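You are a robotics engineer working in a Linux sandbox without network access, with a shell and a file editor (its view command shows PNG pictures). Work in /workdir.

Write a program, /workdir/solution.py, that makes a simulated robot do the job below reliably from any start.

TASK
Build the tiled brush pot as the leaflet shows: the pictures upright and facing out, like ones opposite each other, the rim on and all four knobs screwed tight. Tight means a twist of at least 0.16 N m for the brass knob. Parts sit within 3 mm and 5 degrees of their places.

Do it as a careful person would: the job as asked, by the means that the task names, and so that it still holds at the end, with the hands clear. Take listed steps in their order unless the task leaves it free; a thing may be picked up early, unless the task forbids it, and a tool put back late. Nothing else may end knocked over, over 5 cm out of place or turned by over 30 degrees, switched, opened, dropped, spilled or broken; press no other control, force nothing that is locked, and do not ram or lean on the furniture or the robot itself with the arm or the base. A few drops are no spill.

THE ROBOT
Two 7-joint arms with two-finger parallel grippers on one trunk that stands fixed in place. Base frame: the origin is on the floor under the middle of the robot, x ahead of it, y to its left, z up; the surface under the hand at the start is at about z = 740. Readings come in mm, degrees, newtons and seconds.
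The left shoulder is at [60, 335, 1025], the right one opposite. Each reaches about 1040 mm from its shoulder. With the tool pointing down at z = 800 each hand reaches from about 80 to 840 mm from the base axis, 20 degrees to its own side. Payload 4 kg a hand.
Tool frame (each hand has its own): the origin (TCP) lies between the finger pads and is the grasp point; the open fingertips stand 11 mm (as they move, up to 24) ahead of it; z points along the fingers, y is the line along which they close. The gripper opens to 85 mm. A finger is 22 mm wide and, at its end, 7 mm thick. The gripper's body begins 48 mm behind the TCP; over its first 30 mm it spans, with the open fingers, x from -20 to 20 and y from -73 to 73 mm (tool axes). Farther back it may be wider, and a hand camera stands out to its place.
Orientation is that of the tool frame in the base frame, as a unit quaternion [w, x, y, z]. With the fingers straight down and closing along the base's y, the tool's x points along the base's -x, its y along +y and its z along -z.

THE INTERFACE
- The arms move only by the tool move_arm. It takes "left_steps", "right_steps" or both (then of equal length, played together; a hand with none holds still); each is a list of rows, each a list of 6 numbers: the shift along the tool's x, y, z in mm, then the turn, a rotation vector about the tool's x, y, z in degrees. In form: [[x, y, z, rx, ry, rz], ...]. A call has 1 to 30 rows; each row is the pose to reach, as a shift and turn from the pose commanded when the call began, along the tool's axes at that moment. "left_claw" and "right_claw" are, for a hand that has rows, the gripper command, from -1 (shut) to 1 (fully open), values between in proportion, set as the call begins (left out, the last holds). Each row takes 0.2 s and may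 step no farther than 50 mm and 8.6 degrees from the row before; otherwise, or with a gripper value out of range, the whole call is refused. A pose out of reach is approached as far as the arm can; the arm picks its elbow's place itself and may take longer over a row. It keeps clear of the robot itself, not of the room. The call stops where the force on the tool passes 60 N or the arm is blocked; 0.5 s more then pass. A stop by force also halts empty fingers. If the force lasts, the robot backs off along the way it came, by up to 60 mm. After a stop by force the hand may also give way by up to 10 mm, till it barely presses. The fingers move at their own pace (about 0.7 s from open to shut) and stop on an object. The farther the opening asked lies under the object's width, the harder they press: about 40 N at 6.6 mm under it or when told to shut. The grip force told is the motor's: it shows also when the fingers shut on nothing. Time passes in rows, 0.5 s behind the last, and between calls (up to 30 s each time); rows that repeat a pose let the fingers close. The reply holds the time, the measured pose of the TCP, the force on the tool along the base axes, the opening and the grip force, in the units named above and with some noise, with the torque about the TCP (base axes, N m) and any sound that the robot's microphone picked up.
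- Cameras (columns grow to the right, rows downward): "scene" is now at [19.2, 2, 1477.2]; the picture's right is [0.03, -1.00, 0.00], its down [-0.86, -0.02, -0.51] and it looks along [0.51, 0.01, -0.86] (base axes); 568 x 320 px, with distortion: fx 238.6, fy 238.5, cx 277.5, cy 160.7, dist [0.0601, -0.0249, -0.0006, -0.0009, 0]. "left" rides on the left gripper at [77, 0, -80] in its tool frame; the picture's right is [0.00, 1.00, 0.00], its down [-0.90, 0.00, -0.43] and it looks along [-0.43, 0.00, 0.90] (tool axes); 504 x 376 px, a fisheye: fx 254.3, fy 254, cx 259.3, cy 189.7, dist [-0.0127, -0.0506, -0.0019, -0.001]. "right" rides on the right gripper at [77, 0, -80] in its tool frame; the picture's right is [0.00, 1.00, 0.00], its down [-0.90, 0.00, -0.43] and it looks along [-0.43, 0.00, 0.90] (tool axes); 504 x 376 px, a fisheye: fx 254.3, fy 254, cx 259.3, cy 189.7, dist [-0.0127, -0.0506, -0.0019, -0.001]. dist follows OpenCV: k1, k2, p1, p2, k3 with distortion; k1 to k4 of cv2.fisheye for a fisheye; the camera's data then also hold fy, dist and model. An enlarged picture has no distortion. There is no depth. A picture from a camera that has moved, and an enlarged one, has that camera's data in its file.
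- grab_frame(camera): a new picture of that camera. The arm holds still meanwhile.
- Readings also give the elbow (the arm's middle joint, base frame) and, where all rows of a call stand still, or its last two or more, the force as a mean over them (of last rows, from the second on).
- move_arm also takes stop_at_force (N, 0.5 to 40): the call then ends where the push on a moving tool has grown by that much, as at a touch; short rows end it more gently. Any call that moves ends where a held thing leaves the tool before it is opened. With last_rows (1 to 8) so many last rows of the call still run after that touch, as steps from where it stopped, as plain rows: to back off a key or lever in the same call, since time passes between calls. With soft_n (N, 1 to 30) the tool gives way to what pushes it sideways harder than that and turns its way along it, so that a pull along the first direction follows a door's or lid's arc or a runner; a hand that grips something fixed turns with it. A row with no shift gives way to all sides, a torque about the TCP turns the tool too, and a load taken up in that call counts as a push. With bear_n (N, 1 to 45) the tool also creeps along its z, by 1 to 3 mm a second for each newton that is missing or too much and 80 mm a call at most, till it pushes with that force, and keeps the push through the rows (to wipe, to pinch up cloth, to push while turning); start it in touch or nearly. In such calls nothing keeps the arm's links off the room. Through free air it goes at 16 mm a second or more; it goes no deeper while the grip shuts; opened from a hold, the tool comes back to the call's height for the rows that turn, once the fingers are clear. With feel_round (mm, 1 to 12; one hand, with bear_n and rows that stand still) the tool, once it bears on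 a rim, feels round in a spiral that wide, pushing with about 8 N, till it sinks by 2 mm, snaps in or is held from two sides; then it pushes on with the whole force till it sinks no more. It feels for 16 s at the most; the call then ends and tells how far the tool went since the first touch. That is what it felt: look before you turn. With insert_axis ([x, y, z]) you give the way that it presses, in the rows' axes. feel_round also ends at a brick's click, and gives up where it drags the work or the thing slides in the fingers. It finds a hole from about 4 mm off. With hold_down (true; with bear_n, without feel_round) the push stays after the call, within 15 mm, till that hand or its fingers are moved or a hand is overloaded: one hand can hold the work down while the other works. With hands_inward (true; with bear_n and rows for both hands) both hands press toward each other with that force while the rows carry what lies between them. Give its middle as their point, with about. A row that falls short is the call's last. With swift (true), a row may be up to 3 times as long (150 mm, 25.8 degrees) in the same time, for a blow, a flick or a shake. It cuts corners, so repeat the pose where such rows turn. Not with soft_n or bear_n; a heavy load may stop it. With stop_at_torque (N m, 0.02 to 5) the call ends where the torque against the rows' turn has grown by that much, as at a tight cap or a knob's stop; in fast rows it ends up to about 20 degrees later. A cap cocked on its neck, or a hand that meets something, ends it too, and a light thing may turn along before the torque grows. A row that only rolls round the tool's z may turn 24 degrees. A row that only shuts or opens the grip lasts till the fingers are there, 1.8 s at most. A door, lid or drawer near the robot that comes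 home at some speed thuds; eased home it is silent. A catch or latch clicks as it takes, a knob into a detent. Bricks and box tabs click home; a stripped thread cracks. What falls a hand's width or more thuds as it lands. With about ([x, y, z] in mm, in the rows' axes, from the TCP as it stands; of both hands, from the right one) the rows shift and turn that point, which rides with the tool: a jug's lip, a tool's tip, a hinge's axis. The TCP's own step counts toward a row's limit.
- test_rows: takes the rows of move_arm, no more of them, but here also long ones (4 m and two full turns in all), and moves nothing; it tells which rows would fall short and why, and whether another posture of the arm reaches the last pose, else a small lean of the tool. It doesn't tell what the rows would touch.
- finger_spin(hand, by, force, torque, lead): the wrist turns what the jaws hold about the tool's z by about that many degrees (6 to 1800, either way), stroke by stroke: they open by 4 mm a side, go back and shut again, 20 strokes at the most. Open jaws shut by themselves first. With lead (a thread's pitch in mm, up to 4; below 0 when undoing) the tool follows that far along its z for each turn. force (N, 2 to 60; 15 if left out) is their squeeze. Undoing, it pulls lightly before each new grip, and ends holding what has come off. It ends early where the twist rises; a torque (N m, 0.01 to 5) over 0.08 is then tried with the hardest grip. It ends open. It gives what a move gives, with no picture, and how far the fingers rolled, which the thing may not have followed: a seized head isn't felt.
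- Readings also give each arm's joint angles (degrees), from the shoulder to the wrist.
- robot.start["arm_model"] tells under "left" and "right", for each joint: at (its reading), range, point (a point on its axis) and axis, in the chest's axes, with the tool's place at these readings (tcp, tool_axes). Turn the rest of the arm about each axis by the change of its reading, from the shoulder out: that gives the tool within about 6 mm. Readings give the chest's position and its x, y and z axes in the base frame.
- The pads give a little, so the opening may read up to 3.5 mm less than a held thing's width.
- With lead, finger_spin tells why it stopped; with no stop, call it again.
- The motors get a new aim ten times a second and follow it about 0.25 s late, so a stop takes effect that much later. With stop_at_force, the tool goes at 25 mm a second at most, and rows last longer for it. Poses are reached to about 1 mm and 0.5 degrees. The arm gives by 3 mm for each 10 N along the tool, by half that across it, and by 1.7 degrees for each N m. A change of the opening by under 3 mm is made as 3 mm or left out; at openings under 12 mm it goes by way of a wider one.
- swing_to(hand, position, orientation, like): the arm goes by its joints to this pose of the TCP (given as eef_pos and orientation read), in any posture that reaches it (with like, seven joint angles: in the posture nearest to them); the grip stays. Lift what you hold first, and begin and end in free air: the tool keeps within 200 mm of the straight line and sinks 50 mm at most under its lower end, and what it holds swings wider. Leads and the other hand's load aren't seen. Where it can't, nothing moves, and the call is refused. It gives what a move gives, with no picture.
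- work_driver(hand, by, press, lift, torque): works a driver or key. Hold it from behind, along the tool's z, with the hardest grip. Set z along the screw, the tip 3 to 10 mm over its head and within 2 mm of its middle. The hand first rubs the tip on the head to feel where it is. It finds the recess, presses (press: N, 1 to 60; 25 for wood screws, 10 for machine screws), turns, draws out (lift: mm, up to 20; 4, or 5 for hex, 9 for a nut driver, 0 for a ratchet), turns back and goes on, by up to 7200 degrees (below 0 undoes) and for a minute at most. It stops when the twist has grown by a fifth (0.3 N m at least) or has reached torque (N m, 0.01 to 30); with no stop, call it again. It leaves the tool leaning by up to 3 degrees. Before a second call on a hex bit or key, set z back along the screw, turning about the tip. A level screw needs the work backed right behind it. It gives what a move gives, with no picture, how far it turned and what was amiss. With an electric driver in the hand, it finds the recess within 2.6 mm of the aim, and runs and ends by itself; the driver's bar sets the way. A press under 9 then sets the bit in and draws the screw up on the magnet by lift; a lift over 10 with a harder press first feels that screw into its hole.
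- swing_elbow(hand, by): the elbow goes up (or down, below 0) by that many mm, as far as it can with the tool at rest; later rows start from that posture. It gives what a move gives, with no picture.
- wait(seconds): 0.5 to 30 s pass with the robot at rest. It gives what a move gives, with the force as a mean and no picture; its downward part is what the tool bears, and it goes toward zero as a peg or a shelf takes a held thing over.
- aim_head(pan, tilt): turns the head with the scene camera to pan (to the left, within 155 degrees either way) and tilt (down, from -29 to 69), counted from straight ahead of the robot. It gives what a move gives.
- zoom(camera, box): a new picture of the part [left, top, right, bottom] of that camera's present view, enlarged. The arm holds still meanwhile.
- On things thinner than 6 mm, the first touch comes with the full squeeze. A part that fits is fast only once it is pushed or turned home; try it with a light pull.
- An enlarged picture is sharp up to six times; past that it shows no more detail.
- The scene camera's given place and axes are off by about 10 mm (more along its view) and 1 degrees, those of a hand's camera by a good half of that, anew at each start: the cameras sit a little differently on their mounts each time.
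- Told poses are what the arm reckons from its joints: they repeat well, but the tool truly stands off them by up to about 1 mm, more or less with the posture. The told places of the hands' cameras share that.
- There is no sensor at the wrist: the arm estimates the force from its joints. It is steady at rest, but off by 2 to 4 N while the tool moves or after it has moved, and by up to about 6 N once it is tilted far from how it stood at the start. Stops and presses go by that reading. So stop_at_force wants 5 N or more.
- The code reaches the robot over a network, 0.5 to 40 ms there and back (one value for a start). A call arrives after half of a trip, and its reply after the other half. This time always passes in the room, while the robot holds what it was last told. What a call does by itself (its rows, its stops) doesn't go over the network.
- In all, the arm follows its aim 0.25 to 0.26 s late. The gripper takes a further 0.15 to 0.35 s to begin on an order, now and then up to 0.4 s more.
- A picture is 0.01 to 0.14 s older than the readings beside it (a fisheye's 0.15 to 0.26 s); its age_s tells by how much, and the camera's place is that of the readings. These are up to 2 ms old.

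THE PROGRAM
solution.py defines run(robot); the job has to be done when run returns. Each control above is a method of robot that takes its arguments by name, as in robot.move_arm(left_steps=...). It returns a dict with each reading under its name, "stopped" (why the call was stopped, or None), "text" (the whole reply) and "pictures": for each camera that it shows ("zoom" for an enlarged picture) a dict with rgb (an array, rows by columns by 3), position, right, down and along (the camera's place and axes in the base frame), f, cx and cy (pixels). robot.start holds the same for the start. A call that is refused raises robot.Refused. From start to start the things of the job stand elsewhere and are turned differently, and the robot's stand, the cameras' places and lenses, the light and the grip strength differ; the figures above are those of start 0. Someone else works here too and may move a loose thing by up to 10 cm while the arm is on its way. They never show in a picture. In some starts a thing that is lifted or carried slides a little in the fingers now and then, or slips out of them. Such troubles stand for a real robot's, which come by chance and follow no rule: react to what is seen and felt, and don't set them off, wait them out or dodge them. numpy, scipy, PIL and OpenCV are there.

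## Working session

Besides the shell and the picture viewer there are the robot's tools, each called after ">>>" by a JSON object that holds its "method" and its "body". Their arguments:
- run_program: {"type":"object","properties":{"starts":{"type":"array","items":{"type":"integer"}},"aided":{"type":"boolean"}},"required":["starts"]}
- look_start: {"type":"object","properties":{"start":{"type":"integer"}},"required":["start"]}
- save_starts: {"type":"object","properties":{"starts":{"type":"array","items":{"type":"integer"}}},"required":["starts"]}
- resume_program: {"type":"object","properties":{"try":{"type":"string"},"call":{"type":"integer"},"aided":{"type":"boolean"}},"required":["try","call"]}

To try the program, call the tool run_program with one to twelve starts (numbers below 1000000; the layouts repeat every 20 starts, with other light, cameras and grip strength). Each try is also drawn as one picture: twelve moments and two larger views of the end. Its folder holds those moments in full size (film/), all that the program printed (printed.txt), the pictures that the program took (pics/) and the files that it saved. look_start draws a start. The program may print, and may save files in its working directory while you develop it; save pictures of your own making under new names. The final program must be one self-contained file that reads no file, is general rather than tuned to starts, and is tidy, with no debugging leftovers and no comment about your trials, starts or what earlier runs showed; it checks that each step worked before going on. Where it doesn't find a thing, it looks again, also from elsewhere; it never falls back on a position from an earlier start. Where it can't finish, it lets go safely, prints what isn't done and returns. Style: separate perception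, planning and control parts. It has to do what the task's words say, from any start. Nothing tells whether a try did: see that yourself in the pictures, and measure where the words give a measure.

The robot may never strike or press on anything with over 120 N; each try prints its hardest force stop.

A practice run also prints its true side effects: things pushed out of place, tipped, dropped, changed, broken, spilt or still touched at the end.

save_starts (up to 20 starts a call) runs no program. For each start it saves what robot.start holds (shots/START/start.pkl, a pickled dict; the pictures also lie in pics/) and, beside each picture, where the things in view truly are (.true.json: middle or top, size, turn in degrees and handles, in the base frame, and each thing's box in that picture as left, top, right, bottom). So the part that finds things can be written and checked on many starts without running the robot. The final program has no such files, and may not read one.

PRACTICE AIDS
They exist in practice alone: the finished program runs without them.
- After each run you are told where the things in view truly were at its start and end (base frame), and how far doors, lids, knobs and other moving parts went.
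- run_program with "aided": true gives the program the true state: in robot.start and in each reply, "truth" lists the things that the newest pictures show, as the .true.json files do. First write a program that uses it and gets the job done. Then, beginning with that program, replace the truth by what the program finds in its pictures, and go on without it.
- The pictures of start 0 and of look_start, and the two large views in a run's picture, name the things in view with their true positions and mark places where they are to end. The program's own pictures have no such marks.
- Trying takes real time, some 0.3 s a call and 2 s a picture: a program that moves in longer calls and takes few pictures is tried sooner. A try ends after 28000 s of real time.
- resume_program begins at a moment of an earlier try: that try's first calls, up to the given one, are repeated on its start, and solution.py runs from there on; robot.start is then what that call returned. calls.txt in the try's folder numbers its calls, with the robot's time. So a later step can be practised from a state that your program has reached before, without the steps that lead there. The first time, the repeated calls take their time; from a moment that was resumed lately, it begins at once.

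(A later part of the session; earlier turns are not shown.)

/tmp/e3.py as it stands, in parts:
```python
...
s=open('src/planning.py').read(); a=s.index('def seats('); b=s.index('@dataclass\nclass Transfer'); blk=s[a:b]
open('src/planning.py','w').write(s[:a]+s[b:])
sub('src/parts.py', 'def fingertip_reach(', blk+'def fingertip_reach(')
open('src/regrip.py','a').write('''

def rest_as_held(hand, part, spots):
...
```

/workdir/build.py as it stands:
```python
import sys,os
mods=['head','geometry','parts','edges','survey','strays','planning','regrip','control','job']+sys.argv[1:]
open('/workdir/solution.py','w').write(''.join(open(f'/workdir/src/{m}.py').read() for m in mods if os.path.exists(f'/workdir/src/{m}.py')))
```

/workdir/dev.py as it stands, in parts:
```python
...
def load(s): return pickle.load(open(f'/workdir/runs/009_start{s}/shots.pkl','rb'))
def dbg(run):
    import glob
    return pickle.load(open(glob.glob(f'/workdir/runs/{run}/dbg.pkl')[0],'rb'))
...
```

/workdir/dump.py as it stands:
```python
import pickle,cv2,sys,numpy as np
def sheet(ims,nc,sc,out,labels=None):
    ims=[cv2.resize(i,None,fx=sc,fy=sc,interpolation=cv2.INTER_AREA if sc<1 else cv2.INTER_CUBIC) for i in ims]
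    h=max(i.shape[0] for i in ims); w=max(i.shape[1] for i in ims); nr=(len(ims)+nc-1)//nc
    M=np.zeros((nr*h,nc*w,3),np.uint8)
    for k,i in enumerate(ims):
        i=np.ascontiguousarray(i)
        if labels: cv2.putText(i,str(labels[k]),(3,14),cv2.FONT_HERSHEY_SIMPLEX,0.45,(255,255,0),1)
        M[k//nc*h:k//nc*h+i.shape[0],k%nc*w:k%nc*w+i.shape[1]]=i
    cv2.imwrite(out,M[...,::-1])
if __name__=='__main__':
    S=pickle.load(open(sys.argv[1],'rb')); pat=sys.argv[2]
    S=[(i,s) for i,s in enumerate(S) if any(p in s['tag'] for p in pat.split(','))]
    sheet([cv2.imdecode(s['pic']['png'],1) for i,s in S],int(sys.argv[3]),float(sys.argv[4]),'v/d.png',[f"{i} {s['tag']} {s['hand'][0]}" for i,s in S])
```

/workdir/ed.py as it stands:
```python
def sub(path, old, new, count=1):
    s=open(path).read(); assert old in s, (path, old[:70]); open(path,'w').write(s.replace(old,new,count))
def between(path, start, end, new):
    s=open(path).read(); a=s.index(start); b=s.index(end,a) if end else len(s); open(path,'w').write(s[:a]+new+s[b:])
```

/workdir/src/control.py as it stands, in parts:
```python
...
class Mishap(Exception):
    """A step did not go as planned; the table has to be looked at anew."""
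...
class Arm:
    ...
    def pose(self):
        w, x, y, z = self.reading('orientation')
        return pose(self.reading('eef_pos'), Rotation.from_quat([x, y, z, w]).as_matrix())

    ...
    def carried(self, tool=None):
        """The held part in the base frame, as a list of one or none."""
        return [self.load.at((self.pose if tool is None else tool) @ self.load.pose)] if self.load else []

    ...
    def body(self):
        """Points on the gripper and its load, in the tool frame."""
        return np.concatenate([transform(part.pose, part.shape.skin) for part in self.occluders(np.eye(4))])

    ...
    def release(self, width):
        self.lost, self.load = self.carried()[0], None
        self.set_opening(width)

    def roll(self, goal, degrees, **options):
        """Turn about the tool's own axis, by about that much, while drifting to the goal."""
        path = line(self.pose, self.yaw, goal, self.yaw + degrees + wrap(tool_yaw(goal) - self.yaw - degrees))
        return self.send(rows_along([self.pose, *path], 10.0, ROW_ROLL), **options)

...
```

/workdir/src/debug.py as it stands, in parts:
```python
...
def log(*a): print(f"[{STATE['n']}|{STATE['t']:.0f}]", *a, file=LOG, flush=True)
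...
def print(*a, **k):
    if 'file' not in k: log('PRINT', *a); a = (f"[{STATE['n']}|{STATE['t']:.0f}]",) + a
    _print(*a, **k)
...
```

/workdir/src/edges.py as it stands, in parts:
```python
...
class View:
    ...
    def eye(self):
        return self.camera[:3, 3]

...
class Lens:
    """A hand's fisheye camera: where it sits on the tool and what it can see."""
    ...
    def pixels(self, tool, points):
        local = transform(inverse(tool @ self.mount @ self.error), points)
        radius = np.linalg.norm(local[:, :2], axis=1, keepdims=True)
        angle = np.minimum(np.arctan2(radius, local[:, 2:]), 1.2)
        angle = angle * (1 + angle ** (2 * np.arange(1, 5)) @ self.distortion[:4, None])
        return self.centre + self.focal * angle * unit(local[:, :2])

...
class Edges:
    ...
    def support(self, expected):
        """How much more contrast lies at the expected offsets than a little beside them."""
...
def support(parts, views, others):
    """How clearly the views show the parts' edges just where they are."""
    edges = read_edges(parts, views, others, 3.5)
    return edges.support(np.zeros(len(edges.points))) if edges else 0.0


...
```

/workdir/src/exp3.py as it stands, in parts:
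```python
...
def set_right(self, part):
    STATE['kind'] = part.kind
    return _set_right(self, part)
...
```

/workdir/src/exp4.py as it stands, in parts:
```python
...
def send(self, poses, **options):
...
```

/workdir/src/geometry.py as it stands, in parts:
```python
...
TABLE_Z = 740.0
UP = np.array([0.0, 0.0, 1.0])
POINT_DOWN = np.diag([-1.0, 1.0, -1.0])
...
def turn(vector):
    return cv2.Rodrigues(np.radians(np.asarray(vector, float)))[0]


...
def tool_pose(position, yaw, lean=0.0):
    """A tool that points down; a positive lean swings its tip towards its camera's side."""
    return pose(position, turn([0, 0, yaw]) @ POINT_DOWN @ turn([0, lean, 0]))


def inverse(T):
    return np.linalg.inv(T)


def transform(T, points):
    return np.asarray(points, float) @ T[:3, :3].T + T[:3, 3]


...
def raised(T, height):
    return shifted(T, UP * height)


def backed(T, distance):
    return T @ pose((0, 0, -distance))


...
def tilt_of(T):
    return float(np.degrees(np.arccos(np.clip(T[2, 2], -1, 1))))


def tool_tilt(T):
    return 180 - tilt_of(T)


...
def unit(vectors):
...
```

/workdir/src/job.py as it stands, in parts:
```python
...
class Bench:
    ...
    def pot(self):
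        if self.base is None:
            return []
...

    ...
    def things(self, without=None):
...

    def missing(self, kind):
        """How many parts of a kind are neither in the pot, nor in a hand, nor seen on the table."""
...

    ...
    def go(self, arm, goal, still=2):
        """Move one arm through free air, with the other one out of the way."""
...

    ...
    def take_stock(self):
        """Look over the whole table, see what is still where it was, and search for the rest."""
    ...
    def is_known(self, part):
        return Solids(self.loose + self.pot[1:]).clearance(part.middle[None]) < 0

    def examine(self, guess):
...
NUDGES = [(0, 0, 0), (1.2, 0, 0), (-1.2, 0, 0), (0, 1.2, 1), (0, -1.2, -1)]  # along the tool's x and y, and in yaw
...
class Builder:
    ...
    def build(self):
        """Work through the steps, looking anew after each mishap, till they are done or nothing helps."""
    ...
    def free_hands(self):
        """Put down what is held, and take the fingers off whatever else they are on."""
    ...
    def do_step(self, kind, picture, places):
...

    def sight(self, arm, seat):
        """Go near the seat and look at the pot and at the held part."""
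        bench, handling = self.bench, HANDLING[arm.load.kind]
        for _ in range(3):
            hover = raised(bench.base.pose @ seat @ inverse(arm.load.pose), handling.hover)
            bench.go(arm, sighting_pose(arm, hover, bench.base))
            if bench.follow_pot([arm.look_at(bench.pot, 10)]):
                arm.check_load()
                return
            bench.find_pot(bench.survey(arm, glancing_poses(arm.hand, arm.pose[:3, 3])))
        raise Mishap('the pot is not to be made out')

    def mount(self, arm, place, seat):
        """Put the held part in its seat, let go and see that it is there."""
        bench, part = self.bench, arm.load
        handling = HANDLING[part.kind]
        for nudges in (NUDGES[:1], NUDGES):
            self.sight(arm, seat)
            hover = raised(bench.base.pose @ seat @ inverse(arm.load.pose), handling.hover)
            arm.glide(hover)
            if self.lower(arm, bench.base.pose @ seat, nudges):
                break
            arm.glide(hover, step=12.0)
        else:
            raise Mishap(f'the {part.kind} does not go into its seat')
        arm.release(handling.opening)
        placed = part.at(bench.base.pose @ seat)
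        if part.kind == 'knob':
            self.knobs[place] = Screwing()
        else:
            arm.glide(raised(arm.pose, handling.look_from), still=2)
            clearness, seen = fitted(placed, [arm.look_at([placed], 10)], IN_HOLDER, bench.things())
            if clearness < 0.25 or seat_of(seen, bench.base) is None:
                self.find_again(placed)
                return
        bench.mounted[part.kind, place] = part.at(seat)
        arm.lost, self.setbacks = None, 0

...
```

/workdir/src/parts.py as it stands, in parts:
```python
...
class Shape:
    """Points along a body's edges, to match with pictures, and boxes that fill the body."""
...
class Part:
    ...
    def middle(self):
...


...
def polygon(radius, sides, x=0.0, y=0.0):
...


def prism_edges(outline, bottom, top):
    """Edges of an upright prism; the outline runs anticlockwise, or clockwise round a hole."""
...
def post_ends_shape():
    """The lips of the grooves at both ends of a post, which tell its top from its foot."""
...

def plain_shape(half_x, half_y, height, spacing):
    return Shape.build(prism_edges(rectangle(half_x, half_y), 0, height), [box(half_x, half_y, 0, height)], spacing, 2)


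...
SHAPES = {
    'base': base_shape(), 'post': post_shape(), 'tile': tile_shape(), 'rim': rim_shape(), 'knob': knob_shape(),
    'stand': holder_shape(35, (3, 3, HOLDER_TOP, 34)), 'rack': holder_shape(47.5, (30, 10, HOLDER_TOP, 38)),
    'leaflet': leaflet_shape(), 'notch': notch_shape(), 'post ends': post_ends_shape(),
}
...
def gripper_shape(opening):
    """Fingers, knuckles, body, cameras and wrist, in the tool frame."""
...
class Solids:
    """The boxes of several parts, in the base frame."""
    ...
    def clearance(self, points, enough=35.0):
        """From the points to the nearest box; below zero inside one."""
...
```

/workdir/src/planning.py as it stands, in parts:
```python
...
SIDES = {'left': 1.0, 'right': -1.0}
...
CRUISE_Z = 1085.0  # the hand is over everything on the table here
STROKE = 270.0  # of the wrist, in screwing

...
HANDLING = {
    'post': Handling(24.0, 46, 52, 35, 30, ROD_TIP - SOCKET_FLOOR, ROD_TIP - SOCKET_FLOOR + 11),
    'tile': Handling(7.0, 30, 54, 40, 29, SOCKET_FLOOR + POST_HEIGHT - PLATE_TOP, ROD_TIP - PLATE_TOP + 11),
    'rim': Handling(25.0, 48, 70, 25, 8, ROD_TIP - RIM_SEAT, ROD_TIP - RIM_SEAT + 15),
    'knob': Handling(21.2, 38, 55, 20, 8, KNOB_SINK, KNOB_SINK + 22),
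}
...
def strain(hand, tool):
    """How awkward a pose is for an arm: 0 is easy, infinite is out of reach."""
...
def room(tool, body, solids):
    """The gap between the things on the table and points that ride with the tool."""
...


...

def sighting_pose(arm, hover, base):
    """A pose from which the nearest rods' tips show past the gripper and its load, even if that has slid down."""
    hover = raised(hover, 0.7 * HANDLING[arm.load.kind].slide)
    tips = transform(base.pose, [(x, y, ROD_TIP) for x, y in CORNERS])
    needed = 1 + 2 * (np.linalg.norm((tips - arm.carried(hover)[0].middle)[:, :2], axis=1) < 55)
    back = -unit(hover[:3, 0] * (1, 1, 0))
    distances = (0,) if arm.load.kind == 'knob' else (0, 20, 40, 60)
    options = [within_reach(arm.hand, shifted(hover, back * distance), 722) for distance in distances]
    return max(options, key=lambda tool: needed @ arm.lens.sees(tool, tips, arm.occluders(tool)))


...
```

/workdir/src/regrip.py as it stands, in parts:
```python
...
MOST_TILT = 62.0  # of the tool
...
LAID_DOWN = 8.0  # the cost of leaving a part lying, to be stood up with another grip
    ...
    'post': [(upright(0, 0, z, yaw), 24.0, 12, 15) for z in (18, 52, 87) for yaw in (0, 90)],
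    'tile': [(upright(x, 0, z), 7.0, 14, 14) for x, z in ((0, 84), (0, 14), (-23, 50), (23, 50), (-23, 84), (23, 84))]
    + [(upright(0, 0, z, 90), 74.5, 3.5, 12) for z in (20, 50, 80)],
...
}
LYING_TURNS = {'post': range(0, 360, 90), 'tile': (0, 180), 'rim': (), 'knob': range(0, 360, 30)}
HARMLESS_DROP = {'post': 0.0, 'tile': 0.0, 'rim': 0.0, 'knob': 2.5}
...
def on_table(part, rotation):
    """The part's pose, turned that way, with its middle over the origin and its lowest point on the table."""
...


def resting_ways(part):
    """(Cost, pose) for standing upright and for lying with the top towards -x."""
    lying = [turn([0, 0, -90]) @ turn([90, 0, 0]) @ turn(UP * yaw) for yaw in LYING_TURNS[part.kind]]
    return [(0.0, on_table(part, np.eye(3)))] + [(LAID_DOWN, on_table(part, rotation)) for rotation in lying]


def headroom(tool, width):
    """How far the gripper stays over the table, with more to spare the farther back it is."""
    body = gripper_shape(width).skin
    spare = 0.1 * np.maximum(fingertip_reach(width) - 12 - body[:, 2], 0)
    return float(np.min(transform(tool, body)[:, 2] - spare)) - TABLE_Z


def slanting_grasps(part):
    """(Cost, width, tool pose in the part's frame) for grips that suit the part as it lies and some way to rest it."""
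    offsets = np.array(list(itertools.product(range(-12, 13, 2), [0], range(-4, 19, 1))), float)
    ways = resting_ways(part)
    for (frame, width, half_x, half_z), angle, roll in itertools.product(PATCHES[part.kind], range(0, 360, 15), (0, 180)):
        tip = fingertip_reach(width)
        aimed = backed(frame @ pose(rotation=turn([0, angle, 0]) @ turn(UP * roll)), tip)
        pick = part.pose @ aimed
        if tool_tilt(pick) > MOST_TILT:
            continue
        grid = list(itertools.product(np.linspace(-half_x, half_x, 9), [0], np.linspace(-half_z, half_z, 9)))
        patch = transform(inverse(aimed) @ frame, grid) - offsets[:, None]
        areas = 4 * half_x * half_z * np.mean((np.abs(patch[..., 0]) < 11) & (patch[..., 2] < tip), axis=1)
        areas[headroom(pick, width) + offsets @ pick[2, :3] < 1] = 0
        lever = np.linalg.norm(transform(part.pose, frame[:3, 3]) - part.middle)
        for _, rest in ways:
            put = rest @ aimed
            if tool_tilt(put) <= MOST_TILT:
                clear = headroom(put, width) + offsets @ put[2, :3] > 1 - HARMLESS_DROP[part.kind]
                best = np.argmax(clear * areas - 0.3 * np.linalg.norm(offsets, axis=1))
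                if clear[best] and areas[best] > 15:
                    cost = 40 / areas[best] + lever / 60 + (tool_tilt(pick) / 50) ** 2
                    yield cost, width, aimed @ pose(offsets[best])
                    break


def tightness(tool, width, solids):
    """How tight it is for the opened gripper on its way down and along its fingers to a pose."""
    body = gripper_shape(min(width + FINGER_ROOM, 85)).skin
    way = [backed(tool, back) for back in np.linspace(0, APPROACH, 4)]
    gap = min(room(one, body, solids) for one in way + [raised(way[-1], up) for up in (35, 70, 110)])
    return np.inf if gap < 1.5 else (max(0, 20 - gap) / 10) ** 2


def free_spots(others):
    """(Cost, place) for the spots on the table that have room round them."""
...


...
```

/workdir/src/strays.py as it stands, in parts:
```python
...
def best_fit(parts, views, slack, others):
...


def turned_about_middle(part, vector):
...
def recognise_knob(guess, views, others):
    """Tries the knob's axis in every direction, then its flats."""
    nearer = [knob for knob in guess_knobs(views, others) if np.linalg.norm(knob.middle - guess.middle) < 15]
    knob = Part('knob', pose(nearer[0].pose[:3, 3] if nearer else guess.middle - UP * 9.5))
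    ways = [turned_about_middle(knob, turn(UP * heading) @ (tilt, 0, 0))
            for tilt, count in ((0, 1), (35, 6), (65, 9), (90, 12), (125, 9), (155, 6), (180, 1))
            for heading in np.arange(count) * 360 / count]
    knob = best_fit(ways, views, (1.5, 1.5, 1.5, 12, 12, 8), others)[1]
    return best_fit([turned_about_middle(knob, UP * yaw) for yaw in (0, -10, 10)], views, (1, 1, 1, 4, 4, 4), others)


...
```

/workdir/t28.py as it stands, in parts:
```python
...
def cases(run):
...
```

View /workdir/v/d.png

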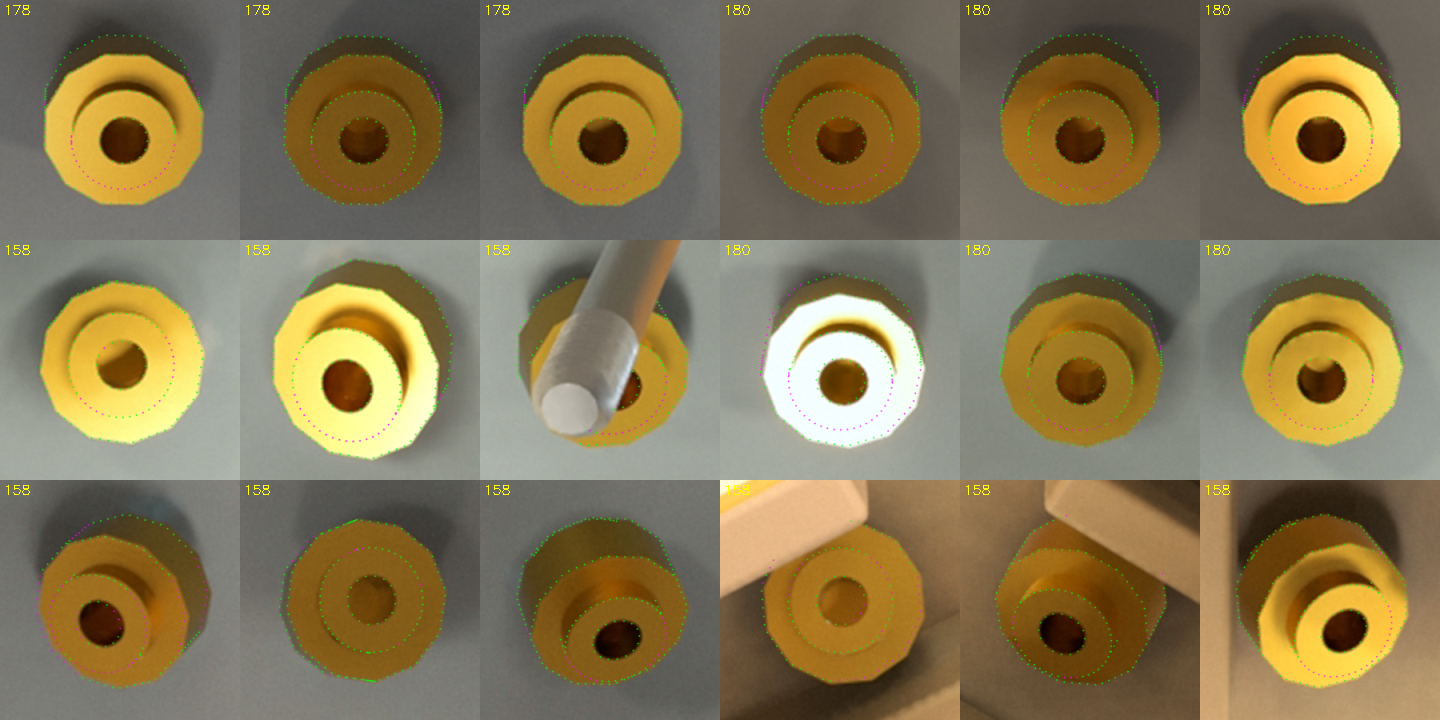

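```bash
cd /workdir && python - <<'E'
from ed import *
sub('src/parts.py','''def plain_shape(''','''def bore_shape():
    """The mouth of the threaded hole in a knob's foot."""
    edges = [edge for edge in prism_edges(polygon(3.1, 16)[::-1], 0, 1) if edge[0][2] == 0]
    return Shape.build(edges, np.zeros((0, 2, 3)), 0.5)


def plain_shape(''')
sub('src/parts.py',"'post ends': post_ends_shape(),","'post ends': post_ends_shape(), 'bore': bore_shape(),")
sub('src/strays.py','''    """Tries the knob's axis in every direction, then its flats."""''','''    """Tries the knob's axis in every direction, then its flats; its bore tells its foot from its dome."""''')
sub('src/strays.py','''    return best_fit([turned_about_middle(knob, UP * yaw) for yaw in (0, -10, 10)], views, (1, 1, 1, 4, 4, 4), others)
''','''    fits = [best_fit([turned_about_middle(way, UP * yaw) for yaw in (0, -10, 10)], views, (1, 1, 1, 4, 4, 4), others)
            for way in (knob, turned_about_middle(knob, (180, 0, 0)))]
    return max(fits, key=lambda fit: fit[0] + support([Part('knob', fit[1].pose, SHAPES['bore'])], views, others))
''')
sub('src/regrip.py',"'tile': (0, 180), 'rim'","'tile': range(0, 360, 90), 'rim'")
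between('src/regrip.py','def resting_ways','def headroom','''def resting_ways(part):
    """(Cost, pose) for standing upright, for lying with the top towards -x and for standing on the head."""
    lying = [(LAID_DOWN, turn([0, 0, -90]) @ turn([90, 0, 0]) @ turn(UP * yaw)) for yaw in LYING_TURNS[part.kind]]
    ways = [(0.0, np.eye(3)), *lying, (2 * LAID_DOWN, turn([180, 0, 0]))]
    return [(cost, on_table(part, rotation)) for cost, rotation in ways]


''')
between('src/regrip.py','        for _, rest in ways:','def tightness','''        for _, rest in ways:
            put = rest @ aimed
            if tool_tilt(put) <= MOST_TILT:
                usable = areas * (headroom(put, width) + offsets @ put[2, :3] > 1 - HARMLESS_DROP[part.kind])
                merit = usable - 0.3 * np.linalg.norm(offsets, axis=1)
                deep_and_shallow = {np.argmax(merit * (offsets[:, 2] <= depth)) for depth in (np.inf, -4)}
                for best in deep_and_shallow:
                    if usable[best] > 15:
                        cost = 40 / usable[best] + lever / 60 + (tool_tilt(pick) / 50) ** 2
                        yield cost, width, aimed @ pose(offsets[best])
                if usable.max() > 15:
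                    break


''')
sub('src/job.py','''        return Solids(self.loose + self.pot[1:]).clearance(part.middle[None]) < 0
''','''        known = self.loose + self.pot[1:]
        alike = [other.middle for other in known if other.kind == part.kind]
        return Solids(known).clearance(part.middle[None]) < 0 or any(np.linalg.norm(part.middle - one) < 14 for one in alike)
''')
sub('src/planning.py','''def sighting_pose(''','''def pose_beside_pot(arm, hover, base, solids):
    """A low pose that a part from afar can be carried to before it is lifted over the pot, or None."""
    away = (arm.pose - base.pose)[:2, 3]
    if np.linalg.norm(away) < BESIDE_POT:
        return None
    place = np.r_[base.pose[:2, 3] + BESIDE_POT * unit(away), arm.pose[2, 3]]
    options = [pose(place + UP * rise, hover[:3, :3]) for rise in range(15, 100, 15)]
    return next((tool for tool in options if strain(arm.hand, tool) < 10 and room(tool, arm.body, solids) > 32), None)


def sighting_pose(''')
sub('src/planning.py',"STROKE = 270.0","BESIDE_POT = 165.0  # from its middle\nSTROKE = 270.0")
sub('src/job.py','''    def sight(self, arm, seat):
        """Go near the seat and look at the pot and at the held part."""
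        bench, handling = self.bench, HANDLING[arm.load.kind]
        for _ in range(3):
            hover = raised(bench.base.pose @ seat @ inverse(arm.load.pose), handling.hover)
            bench.go(arm, sighting_pose(arm, hover, bench.base))
''','''    def hover(self, arm, seat):
        """The tool's pose that holds its load well above a seat."""
        return raised(self.bench.base.pose @ seat @ inverse(arm.load.pose), HANDLING[arm.load.kind].hover)

    def carry_low(self, arm, seat):
        """Bring the held part near the pot at a height from which a fall does no harm."""
        beside = pose_beside_pot(arm, self.hover(arm, seat), self.bench.base, Solids(self.bench.things()))
        if beside is not None:
            self.bench.go(arm, beside, still=0)

    def sight(self, arm, seat):
        """Go near the seat and look at the pot and at the held part."""
        bench = self.bench
        for _ in range(3):
            bench.go(arm, sighting_pose(arm, self.hover(arm, seat), bench.base))
''')
sub('src/job.py','''        for nudges in (NUDGES[:1], NUDGES):
            self.sight(arm, seat)
            hover = raised(bench.base.pose @ seat @ inverse(arm.load.pose), handling.hover)
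''','''        self.carry_low(arm, seat)
        for nudges in (NUDGES[:1], NUDGES):
            self.sight(arm, seat)
            hover = self.hover(arm, seat)
''')
E
python t30.py; python t28.py
```

```text
6 3 [420.0, -9.0, 750.0] s0.56 [1.72 0.59 0.61] tilt 179.7/178 4.7s
7 3 [594.0, -312.0, 749.0] s0.52 [ 1.15 -0.72  2.03] tilt 180.0/180 4.6s
7 3 [634.0, -204.0, 762.0] s0.02 [-1.29  1.84 -1.37] tilt 74.3/126 4.8s
7 3 [443.0, -88.0, 750.0] s0.41 [ 2.58 -0.05  1.74] tilt 126.3/126 4.5s
8 3 [728.0, -12.0, 750.0] s0.53 [-0.47 -1.79  1.65] tilt 158.1/158 4.5s
8 3 [480.0, -139.0, 750.0] s0.44 [-0.1  -1.81  0.71] tilt 179.6/180 5.4s
8 3 [632.0, -191.0, 750.0] s0.31 [-0.67 -1.81  1.44] tilt 88.3/89 5.0s
9 3 [470.0, -270.0, 761.0] s0.48 [-1.29  0.3   0.24] tilt 1.4/0 4.0s
9 3 [573.0, -173.0, 751.0] s0.51 [-1.58  0.3   0.56] tilt 47.4/47 5.5s
10 3 [783.0, -393.0, 749.0] s0.49 [ 0.09 -1.31  0.85] tilt 0.9/0 5.3s
10 3 [555.0, -308.0, 750.0] s0.36 [ 0.87 -1.64  1.69] tilt 158.2/158 4.8s
10 3 [515.0, -191.0, 762.0] s0.41 [ 0.48 -1.44  1.69] tilt 158.7/158 4.5s
11 3 [699.0, -27.0, 751.0] s0.35 [-1.17 -0.34  0.53] tilt 113.5/68 4.3s
11 3 [435.0, -359.0, 750.0] s0.59 [-1.53 -1.03  0.54] tilt 87.4/88 5.1s
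027_start40 [330|498] REC tile flower [463.2 -98.3 777.2] tilt 90 [92, 93, 94] | truth ('tall flower t [('leaflet', array([736., 114.]), 8), ('base', array([455.,  32.]), 80)]
208 grasps 0.05281996726989746
(reach, free incl part, free) {(True, np.False_, np.False_): 108, (True, np.False_, np.True_): 21, (True, np.True_, np.True_): 79}
3 6.4037840366363525
027_start46 [354|556] REC tile flower [503.   92.2 805.7] tilt 18 [104, 105, 106] | truth ('tall flowe [('leaflet', array([736., -64.]), 0), ('base', array([508.,  82.]), 83)]
297 grasps 0.07171273231506348
(reach, free incl part, free) {(True, np.False_, np.False_): 210, (False, np.False_, np.False_): 87}
0 1.6154053211212158
027_start49 [736|1159] REC knob None [ 804.9 -435.9  749.8] tilt 46 [188, 189, 190] | truth ('brass kn [('leaflet', array([ 726., -192.]), -10), ('base', array([ 523., -100.]), 18)]
44 grasps 0.050095319747924805
(reach, free incl part, free) {(True, np.False_, np.False_): 21, (False, np.False_, np.False_): 23}
0 0.20631122589111328
027_start43 [582|902] REC knob None [ 781.4 -154.   748.1] tilt 2 [158, 159, 160] | truth ('brass knob [('leaflet', array([804.,  72.]), -8), ('base', array([451.,  86.]), 4)]
96 grasps 0.05187177658081055
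(reach, free incl part, free) {(True, np.False_, np.False_): 33, (False, np.False_, np.False_): 62, (True, np.True_, np.True_): 1}
1 0.4028911590576172
```

```bash
cd /workdir && python - <<'E'
from ed import *
sub('src/parts.py','''    edges = [edge for edge in prism_edges(polygon(3.1, 16)[::-1], 0, 1) if edge[0][2] == 0]
    return Shape.build(edges, np.zeros((0, 2, 3)), 0.5)''','''    ring = np.c_[polygon(3.1, 16), np.zeros(16)]
    return Shape.build([(a, b, -UP, -UP, True) for a, b in zip(ring, np.roll(ring, 1, 0))], np.zeros((0, 2, 3)), 0.5)''')
sub('src/strays.py',"fit[0] + support([Part('knob', fit[1].pose, SHAPES['bore'])], views, others))","fit[0] + (support([Part('knob', fit[1].pose, SHAPES['bore'])], views, others) > 0.25))")
E
python t30.py; cat > t32.py <<'E'
from t28 import *
l,part,others=cases('027_start46')[2]
W=Solids([part,*others]); R=[]
for cost,w,g in slanting_grasps(part):
    pick=part.pose@g; body=gripper_shape(w+10).skin
    R.append((room(pick,body,W),cost,w,g))
for gap,cost,w,g in sorted(R,key=lambda r:-r[0])[:8]:
    pick=part.pose@g; body=gripper_shape(w+10).skin
    bad=[(o.kind,body[np.argmin([Solids([o]).clearance(transform(pick,b[None])) for b in body])].round()) for o in [part,*others] if room(pick,body,Solids([o]))<gap+.5]
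    print(round(gap,1),round(cost,1),w,g[:3,3],round(tool_tilt(pick)),bad,[round(room(backed(pick,b),body,W),1) for b in (15,30,45)])
E
python t32.py
```

```text
6 3 [420.0, -9.0, 750.0] s0.56 [1.72 0.59 0.61] tilt 179.7/178 4.6s
7 3 [594.0, -312.0, 749.0] s0.52 [ 1.15 -0.72  2.03] tilt 180.0/180 4.7s
7 3 [634.0, -204.0, 762.0] s0.02 [-1.29  1.84 -1.37] tilt 74.3/126 4.4s
7 3 [443.0, -88.0, 750.0] s0.41 [ 2.58 -0.05  1.74] tilt 126.3/126 4.2s
8 3 [728.0, -12.0, 750.0] s0.53 [-0.47 -1.79  1.65] tilt 158.1/158 3.7s
8 3 [480.0, -139.0, 750.0] s0.44 [-0.1  -1.81  0.71] tilt 179.6/180 4.3s
8 3 [632.0, -191.0, 750.0] s0.31 [-0.67 -1.81  1.44] tilt 88.3/89 4.0s
9 3 [470.0, -270.0, 761.0] s0.48 [-1.29  0.3   0.24] tilt 1.4/0 3.1s
9 3 [573.0, -173.0, 751.0] s0.51 [-1.58  0.3   0.56] tilt 47.4/47 4.1s
10 3 [783.0, -393.0, 749.0] s0.49 [ 0.09 -1.31  0.85] tilt 0.9/0 4.3s
10 3 [555.0, -308.0, 750.0] s0.36 [ 0.87 -1.64  1.69] tilt 158.2/158 4.2s
10 3 [515.0, -191.0, 762.0] s0.41 [ 0.48 -1.44  1.69] tilt 158.7/158 4.1s
11 3 [699.0, -27.0, 751.0] s0.54 [-1.21 -0.21  0.7 ] tilt 67.1/68 3.7s
11 3 [435.0, -359.0, 750.0] s0.59 [-1.53 -1.03  0.54] tilt 87.4/88 4.4s
-2.7 1.3 7.0 [-14.13   0.   -10.47] 35 [('tile', array([ -8., -26.,   7.]))] [-0.9, 2.2, 3.1]
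-2.8 1.0 7.0 [-8.87  0.   25.53] 35 [('tile', array([ 19.,  26., -14.]))] [-3.3, -3.3, -3.2]
-2.8 1.0 7.0 [-8.87  0.   25.53] 35 [('tile', array([-19., -26., -14.]))] [-3.3, -3.3, -3.2]
-3.0 0.9 7.0 [  0.     0.   -14.26] 18 [('tile', array([-3., 26.,  7.]))] [-0.9, 10.8, 15.1]
-3.0 0.9 7.0 [  0.     0.   -14.26] 18 [('tile', array([  3., -26.,   7.]))] [-0.9, 10.8, 15.1]
-3.0 2.3 7.0 [24.47  0.   -0.13] 62 [('tile', array([-13.,  20.,  12.]))] [-3.4, -3.2, -2.5]
-3.0 2.3 7.0 [24.47  0.   -0.13] 62 [('tile', array([ 13., -20.,  12.]))] [-3.4, -3.2, -2.5]
-3.1 1.7 7.0 [19.98  0.   -5.98] 48 [('tile', array([ 8., 20., 12.]))] [-3.4, -3.2, -0.4]
```

```bash
cd /workdir && python - <<'E'
from ed import *
sub('src/regrip.py',"for x, z in ((0, 84), (0, 14), (-23, 50), (23, 50), (-23, 84), (23, 84))]","for x, z in itertools.product((-23, 0, 23), (14, 50, 84)) if x or z != 50]")
sub('t32.py',"W=Solids([part,*others]); R=[]","part=turned_about_middle(part,(180,0,0)); W=Solids([part,*others]); R=[]")
E
python t32.py
```

```text
-0.4 1.8 7.0 [-42.98   0.   103.98] 48 [('post', array([-13., -26.,  12.]))] [4.2, 11.7, 18.4]
-0.4 1.8 7.0 [-42.98   0.   103.98] 48 [('post', array([13., 26., 12.]))] [4.2, 11.7, 18.4]
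-1.0 1.1 7.0 [-30.31   0.   111.3 ] 24 [('post', array([ -8., -26.,   2.]))] [2.0, 2.6, 8.8]
-1.0 1.1 7.0 [-30.31   0.   111.3 ] 24 [('post', array([ 8., 26.,  2.]))] [2.0, 2.6, 8.8]
-1.1 1.4 7.0 [-37.13   0.   108.47] 35 [('post', array([-13., -26.,   7.]))] [4.0, 7.0, 14.0]
-1.1 1.4 7.0 [-37.13   0.   108.47] 35 [('post', array([13., 26.,  7.]))] [4.0, 7.0, 14.0]
-1.8 1.0 7.0 [-23.     0.   112.26] 18 [('post', array([  3., -26.,   2.]))] [2.0, 2.2, 8.8]
-1.8 1.0 7.0 [-23.     0.   112.26] 18 [('post', array([-3., 26.,  2.]))] [2.0, 2.2, 8.8]
```

```bash
cd /workdir && cat > t33.py <<'E'
from dev import *
D=dbg('027_start46')
ims=[]
for i in (104,106,72):
    pass
import glob
p=json.load(open('start0/pics/000_left.json')); im=cv2.imread('start0/pics/000_left.png')[...,::-1]
p['rgb']=im
tool=pose((441.1,129.8,1068.0),POINT_DOWN); L=Lens(p,tool)
sc=3; big=np.ascontiguousarray(cv2.resize(im,None,fx=sc,fy=sc,interpolation=cv2.INTER_CUBIC))
for b in gripper_shape(85).boxes[6:]:
    for e in prism_edges(np.array([b[0][:2],(b[1][0],b[0][1]),b[1][:2],(b[0][0],b[1][1])]),b[0][2],b[1][2]):
        pts=np.linspace(e[0],e[1],12); u=(L.pixels(tool,transform(tool,pts))+.5)*sc
        if b[0][1]>0: cv2.polylines(big,[u.astype(np.int32)],False,(255,0,0),1,cv2.LINE_AA)
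cv2.imwrite('v/d.png',big[500:,:,::-1])
E
python t33.py
```

```text
(no output)
```

View /workdir/v/d.png

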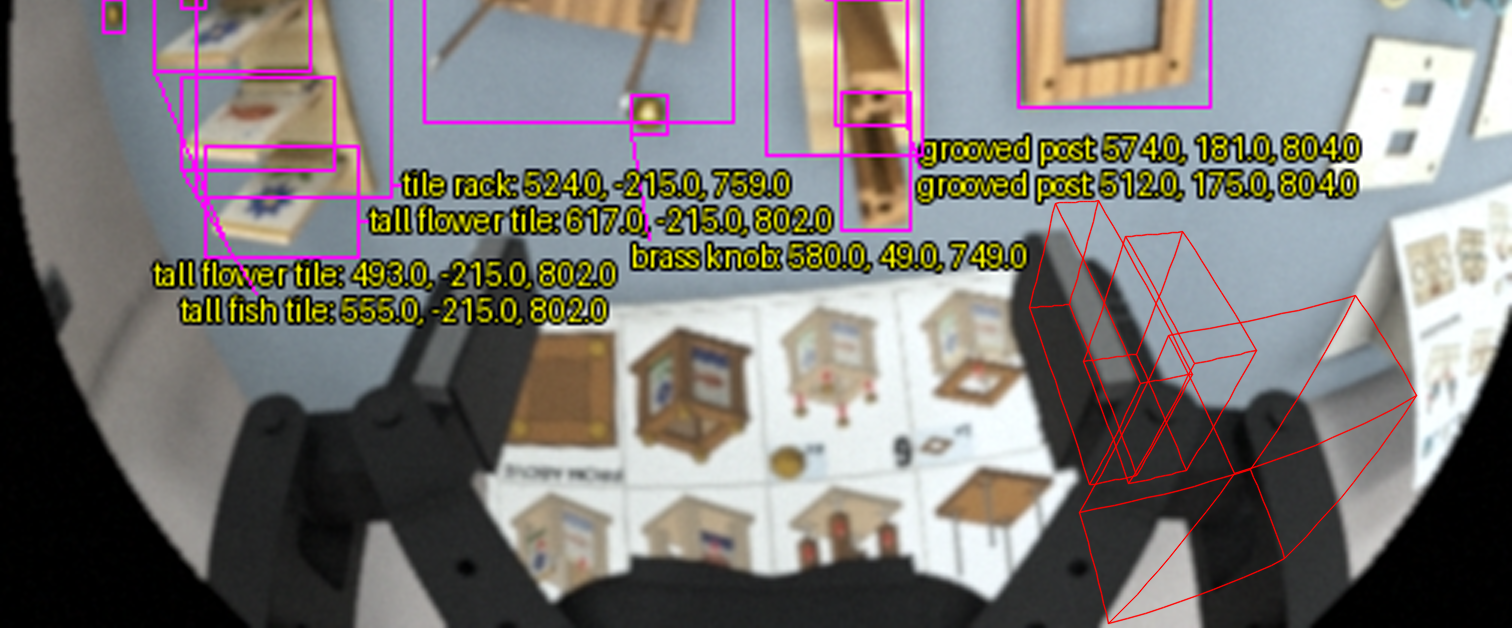

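```bash
cd /workdir && python - <<'E'
from ed import *
sub('src/regrip.py',"range(-4, 19, 1)","range(-7, 19)")
sub('src/regrip.py','''                deep_and_shallow = {np.argmax(merit * (offsets[:, 2] <= depth)) for depth in (np.inf, -4)}
                for best in deep_and_shallow:
''','''                for best in {np.argmax(merit * (offsets[:, 2] <= depth)) for depth in (np.inf, -1, -7)}:
''')
E
python t32.py | head -4; python t28.py | grep -v "^027"
cat > src/exp5.py <<'E'
import random
def _run(robot):
    B = Builder(robot); b = B.bench
    b.take_stock()
    rnd = random.Random(int(abs(b.base.pose[0, 3]) * 100))
    def drop(arm, place, seat):
        kind = arm.load.kind
        spots = [s for c, s in free_spots(b.things()) if c < 1.5 and 470 < s[0] < 650 and abs(s[1] - SIDES[arm.hand] * 150) < 330] or [s for c, s in sorted(free_spots(b.things()), key=lambda o: o[0])][:5]
        for _ in range(200):
            spot = rnd.choice(spots)
            tool = tool_pose(spot + UP * rnd.uniform(*dict(knob=(70, 110), post=(150, 190), tile=(150, 190), rim=(100, 140))[kind]), rnd.uniform(0, 360), rnd.choice([-1, 1]) * rnd.uniform(25, 50))
            if strain(arm.hand, tool) < 1 and room(tool, arm.body, Solids(b.things())) > 25 and transform(tool, arm.body)[:, 2].min() > TABLE_Z + 15: break
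        b.go(arm, tool)
        log('TAG drop', kind, arm.carried()[0].middle)
        arm.release(HANDLING[kind].opening); arm.send([arm.pose] * 4)
        raise Mishap('dropped')
    B.mount = drop
    for kind, picture in (('knob', None), ('tile', 'fish'), ('knob', None), ('post', None), ('knob', None), ('tile', 'flower')):
        try:
            B.do_step(kind, picture, [0, 1, 2, 3]); B.do_step(kind, picture, [0, 1, 2, 3])
        except Mishap as m: print(m)
        doubt = True
        for _ in range(8):
            try:
                if doubt: B.free_hands(); b.take_stock(); doubt = False
                bad = [p for p in b.loose if p.kind == kind and (tilt_of(p.pose) >= 5 or kind == 'tile' and not p.picture)]
                if not bad and not b.missing(kind): print('RECOVERED', kind); break
                if not bad: raise Mishap('missing')
                if not B.set_right(bad[0]): raise Mishap('no way')
            except Mishap as m:
                print(m); doubt = True; B.setbacks += 1
                if B.setbacks > 2: print('FAILED', kind); return
        else: print('FAILED', kind); return
        B.setbacks = 0
E
python build.py debug exp5
```

```text
-0.5 1.1 7.0 [-29.54   0.   108.4 ] 24 [('post', array([ -3., -26.,   2.]))] [-0.6, 2.9, 6.2]
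-0.5 1.1 7.0 [-29.54   0.   108.4 ] 24 [('post', array([ 3., 26.,  2.]))] [-0.6, 2.9, 6.2]
-0.7 1.8 7.0 [-45.1   0.  106.1] 48 [('base', array([-19., -42., -14.]))] [4.9, 14.0, 19.3]
-0.7 1.8 7.0 [-45.1   0.  106.1] 48 [('base', array([ 19.,  42., -14.]))] [4.9, 14.0, 19.3]
413 grasps 0.07307028770446777
(reach, free incl part, free) {(True, np.True_, np.True_): 182, (True, np.False_, np.False_): 200, (True, np.False_, np.True_): 31}
3 13.235045433044434
542 grasps 0.09607815742492676
(reach, free incl part, free) {(False, np.False_, np.False_): 193, (True, np.False_, np.False_): 349}
0 2.3517277240753174
82 grasps 0.05388212203979492
(reach, free incl part, free) {(True, np.False_, np.False_): 42, (False, np.False_, np.False_): 40}
0 0.35424208641052246
192 grasps 0.05418515205383301
(reach, free incl part, free) {(True, np.False_, np.False_): 62, (False, np.False_, np.False_): 121, (True, np.True_, np.True_): 8, (False, np.True_, np.True_): 1}
3 1.018068552017212
```

>>> {"method": "run_program", "body": {"starts": [41,45,50,56], "aided": true}}

```text
start 41: the program ran to its end; ended at 252 s after 140 calls; force stops 0; side effects: none; picture: runs/028_start41/film.png
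truly, at the start (base frame, mm): pot base middle [530.0, -121.0, 809.0], turned 20.0 degrees; grooved post middle [329.0, 22.0, 804.0], turned -75.0 degrees; tall fish tile middle [377.0, -300.0, 802.0], turned -102.0 degrees; grooved post middle [389.0, 37.0, 804.0], turned 15.0 degrees; tall flower tile middle [438.0, -313.0, 802.0], turned -102.0 degrees; grooved post middle [449.0, 53.0, 804.0], turned -75.0 degrees; tall fish tile middle [499.0, -326.0, 802.0], turned -102.0 degrees; grooved post middle [509.0, 68.0, 804.0], turned -165.0 degrees; tall flower tile middle [559.0, -339.0, 802.0], turned -102.0 degrees; square rim middle [535.0, 301.0, 746.0], turned -101.0 degrees; brass knob middle [425.0, -436.0, 749.0], turned 41.0 degrees; brass knob middle [530.0, -540.0, 749.0], turned -64.0 degrees; brass knob middle [341.0, -166.0, 749.0], turned -36.0 degrees; brass knob middle [698.0, -419.0, 749.0], turned 7.0 degrees; tile rack middle [468.0, -319.0, 759.0], turned -102.0 degrees; peg stand middle [419.0, 45.0, 757.0], turned -75.0 degrees
truly, at the end (base frame, mm): pot base middle [530.0, -121.0, 809.0], turned 20.0 degrees; grooved post middle [329.0, 22.0, 804.0], turned -75.0 degrees; tall fish tile middle [377.0, -300.0, 802.0], turned -102.0 degrees; grooved post middle [389.0, 37.0, 804.0], turned 15.0 degrees; tall flower tile middle [438.0, -313.0, 802.0], turned -102.0 degrees; grooved post middle [449.0, 53.0, 804.0], turned -75.0 degrees; tall fish tile middle [499.0, -326.0, 802.0], turned -102.0 degrees; grooved post middle [509.0, 68.0, 804.0], turned -165.0 degrees; tall flower tile middle [559.0, -339.0, 802.0], turned -102.0 degrees; square rim middle [535.0, 301.0, 746.0], turned -101.0 degrees; brass knob middle [425.0, -436.0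, 749.0], turned 41.0 degrees; brass knob middle [712.0, 92.0, 750.0], turned 78.0 degrees; brass knob middle [341.0, -166.0, 749.0], turned -36.0 degrees; brass knob middle [698.0, -419.0, 749.0], turned 7.0 degrees; unfired teal cup middle [419.0, 580.0, 762.0], turned -95.0 degrees; unfired yellow dish middle [421.0, 490.0, 750.0], turned -95.0 degrees
[75|137] dropped
[103|188] no way
[122|222] no way
[140|252] no way
[140|252] FAILED knob
end t 251.6 calls 140 pictures 55 cpu 33 MB 340

start 45: the program ran to its end; ended at 1035 s after 545 calls; force stops 0; side effects: none; picture: runs/028_start45/film.png
truly, at the start (base frame, mm): pot base middle [468.0, -141.0, 809.0], turned -176.0 degrees; grooved post middle [382.0, 62.0, 804.0], turned -111.0 degrees; tall fish tile middle [426.0, -306.0, 802.0], turned -89.0 degrees; grooved post middle [441.0, 41.0, 804.0], turned -21.0 degrees; tall flower tile middle [488.0, -305.0, 802.0], turned -89.0 degrees; grooved post middle [499.0, 19.0, 804.0], turned -111.0 degrees; tall fish tile middle [550.0, -304.0, 802.0], turned -89.0 degrees; grooved post middle [557.0, -3.0, 804.0], turned 159.0 degrees; tall flower tile middle [612.0, -303.0, 802.0], turned -89.0 degrees; square rim middle [432.0, 276.0, 746.0], turned -37.0 degrees; brass knob middle [551.0, -479.0, 749.0], turned 73.0 degrees; brass knob middle [578.0, -431.0, 749.0], turned -154.0 degrees; brass knob middle [447.0, -509.0, 749.0], turned 159.0 degrees; brass knob middle [667.0, -458.0, 749.0], turned 129.0 degrees; tile rack middle [519.0, -304.0, 759.0], turned -89.0 degrees; peg stand middle [470.0, 30.0, 757.0], turned -111.0 degrees
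truly, at the end (base frame, mm): pot base middle [468.0, -141.0, 809.0], turned -176.0 degrees; grooved post middle [382.0, 62.0, 804.0], turned -111.0 degrees; tall fish tile middle [426.0, -306.0, 802.0], turned -89.0 degrees; grooved post middle [441.0, 41.0, 804.0], turned -21.0 degrees; tall flower tile middle [488.0, -305.0, 802.0], turned -89.0 degrees; grooved post middle [499.0, 19.0, 804.0], turned -111.0 degrees; tall fish tile middle [604.0, 400.0, 790.0], turned -174.0 degrees; grooved post middle [546.0, 180.0, 792.0], turned -168.0 degrees; tall flower tile middle [721.0, -479.0, 790.0], turned 18.0 degrees; square rim middle [430.0, 278.0, 746.0], turned -39.0 degrees; brass knob middle [431.0, -480.0, 749.0], turned 163.0 degrees; brass knob middle [578.0, -431.0, 749.0], turned -154.0 degrees; brass knob middle [673.0, 50.0, 749.0], turned 177.0 degrees; brass knob middle [662.0, 289.0, 749.0], turned -17.0 degrees; tile rack middle [519.0, -304.0, 759.0], turned -89.0 degrees; unfired teal cup middle [469.0, 580.0, 762.0], turned -95.0 degrees
[75|133] dropped
[102|182] RECOVERED knob
[118|220] dropped
[182|343] RECOVERED tile
[199|380] dropped
[261|488] RECOVERED knob
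[278|526] dropped
[369|688] RECOVERED post
[385|720] dropped
[450|864] RECOVERED knob
[462|885] dropped
[545|1035] RECOVERED tile
end t 1035.4 calls 545 pictures 157 cpu 132 MB 489

start 50: the program ran to its end; ended at 367 s after 204 calls; force stops 0; side effects: pot base is still touched; picture: runs/028_start50/film.png
truly, at the start (base frame, mm): pot base middle [479.0, 34.0, 809.0], turned -175.0 degrees; grooved post middle [439.0, 175.0, 804.0], turned -93.0 degrees; tall fish tile middle [473.0, -198.0, 802.0], turned -104.0 degrees; grooved post middle [501.0, 172.0, 804.0], turned -3.0 degrees; tall flower tile middle [533.0, -213.0, 802.0], turned -104.0 degrees; grooved post middle [562.0, 168.0, 804.0], turned -93.0 degrees; tall fish tile middle [594.0, -228.0, 802.0], turned -104.0 degrees; grooved post middle [624.0, 165.0, 804.0], turned 177.0 degrees; tall flower tile middle [654.0, -243.0, 802.0], turned -104.0 degrees; square rim middle [528.0, 371.0, 746.0], turned -93.0 degrees; brass knob middle [525.0, -356.0, 749.0], turned -6.0 degrees; brass knob middle [461.0, -101.0, 749.0], turned -5.0 degrees; brass knob middle [688.0, -414.0, 749.0], turned -39.0 degrees; brass knob middle [605.0, -519.0, 749.0], turned 21.0 degrees; peg stand middle [531.0, 170.0, 757.0], turned -93.0 degrees; tile rack middle [564.0, -220.0, 759.0], turned -104.0 degrees
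truly, at the end (base frame, mm): 
[74|120] dropped
[102|176] RECOVERED knob
[116|200] dropped
[164|292] no way
[182|324] no way
[204|367] the left arm did not arrive: out of reach
[204|367] FAILED tile
end t 367.4 calls 204 pictures 76 cpu 49 MB 488

start 56: the program ran to its end; ended at 853 s after 445 calls; force stops 0; side effects: pot post3 on the floor; picture: runs/028_start56/film.png
truly, at the start (base frame, mm): pot base middle [506.0, 100.0, 809.0], turned 180.0 degrees; grooved post middle [303.0, 259.0, 804.0], turned -97.0 degrees; tall fish tile middle [393.0, -252.0, 802.0], turned -60.0 degrees; grooved post middle [364.0, 251.0, 804.0], turned -7.0 degrees; tall flower tile middle [446.0, -221.0, 802.0], turned -60.0 degrees; grooved post middle [426.0, 243.0, 804.0], turned -97.0 degrees; tall fish tile middle [500.0, -190.0, 802.0], turned -60.0 degrees; grooved post middle [487.0, 235.0, 804.0], turned 173.0 degrees; tall flower tile middle [554.0, -159.0, 802.0], turned -60.0 degrees; square rim middle [362.0, 399.0, 746.0], turned 13.0 degrees; brass knob middle [299.0, -139.0, 749.0], turned -63.0 degrees; brass knob middle [529.0, -67.0, 749.0], turned 21.0 degrees; brass knob middle [278.0, -62.0, 749.0], turned -53.0 degrees; brass knob middle [309.0, -261.0, 749.0], turned -144.0 degrees; tile rack middle [473.0, -205.0, 759.0], turned -60.0 degrees; peg stand middle [395.0, 247.0, 757.0], turned -97.0 degrees
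truly, at the end (base frame, mm): pot base middle [506.0, 100.0, 809.0], turned 180.0 degrees; grooved post middle [303.0, 259.0, 804.0], turned -97.0 degrees; tall fish tile middle [551.0, -402.0, 790.0], turned 20.0 degrees; grooved post middle [364.0, 251.0, 804.0], turned -7.0 degrees; tall flower tile middle [447.0, -221.0, 802.0], turned -60.0 degrees; grooved post middle [426.0, 243.0, 804.0], turned -97.0 degrees; tall fish tile middle [500.0, -190.0, 802.0], turned -60.0 degrees; grooved post middle [453.0, -671.0, 12.0], turned 178.0 degrees; tall flower tile middle [554.0, -159.0, 802.0], turned -60.0 degrees; square rim middle [362.0, 399.0, 746.0], turned 13.0 degrees; brass knob middle [662.0, 290.0, 749.0], turned 13.0 degrees; brass knob middle [529.0, -67.0, 749.0], turned 21.0 degrees; brass knob middle [604.0, 400.0, 749.0], turned 117.0 degrees; brass knob middle [309.0, -261.0, 749.0], turned -144.0 degrees; tile rack middle [473.0, -205.0, 759.0], turned -60.0 degrees
[78|144] dropped
[168|311] RECOVERED knob
[185|348] dropped
[237|456] RECOVERED tile
[254|492] dropped
[348|659] RECOVERED knob
[362|687] dropped
[443|851] the left arm did not arrive: out of reach
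[444|852] the left arm did not arrive: out of reach
[445|853] the left arm did not arrive: out of reach
[445|853] FAILED post
end t 852.6 calls 445 pictures 128 cpu 100 MB 488
```

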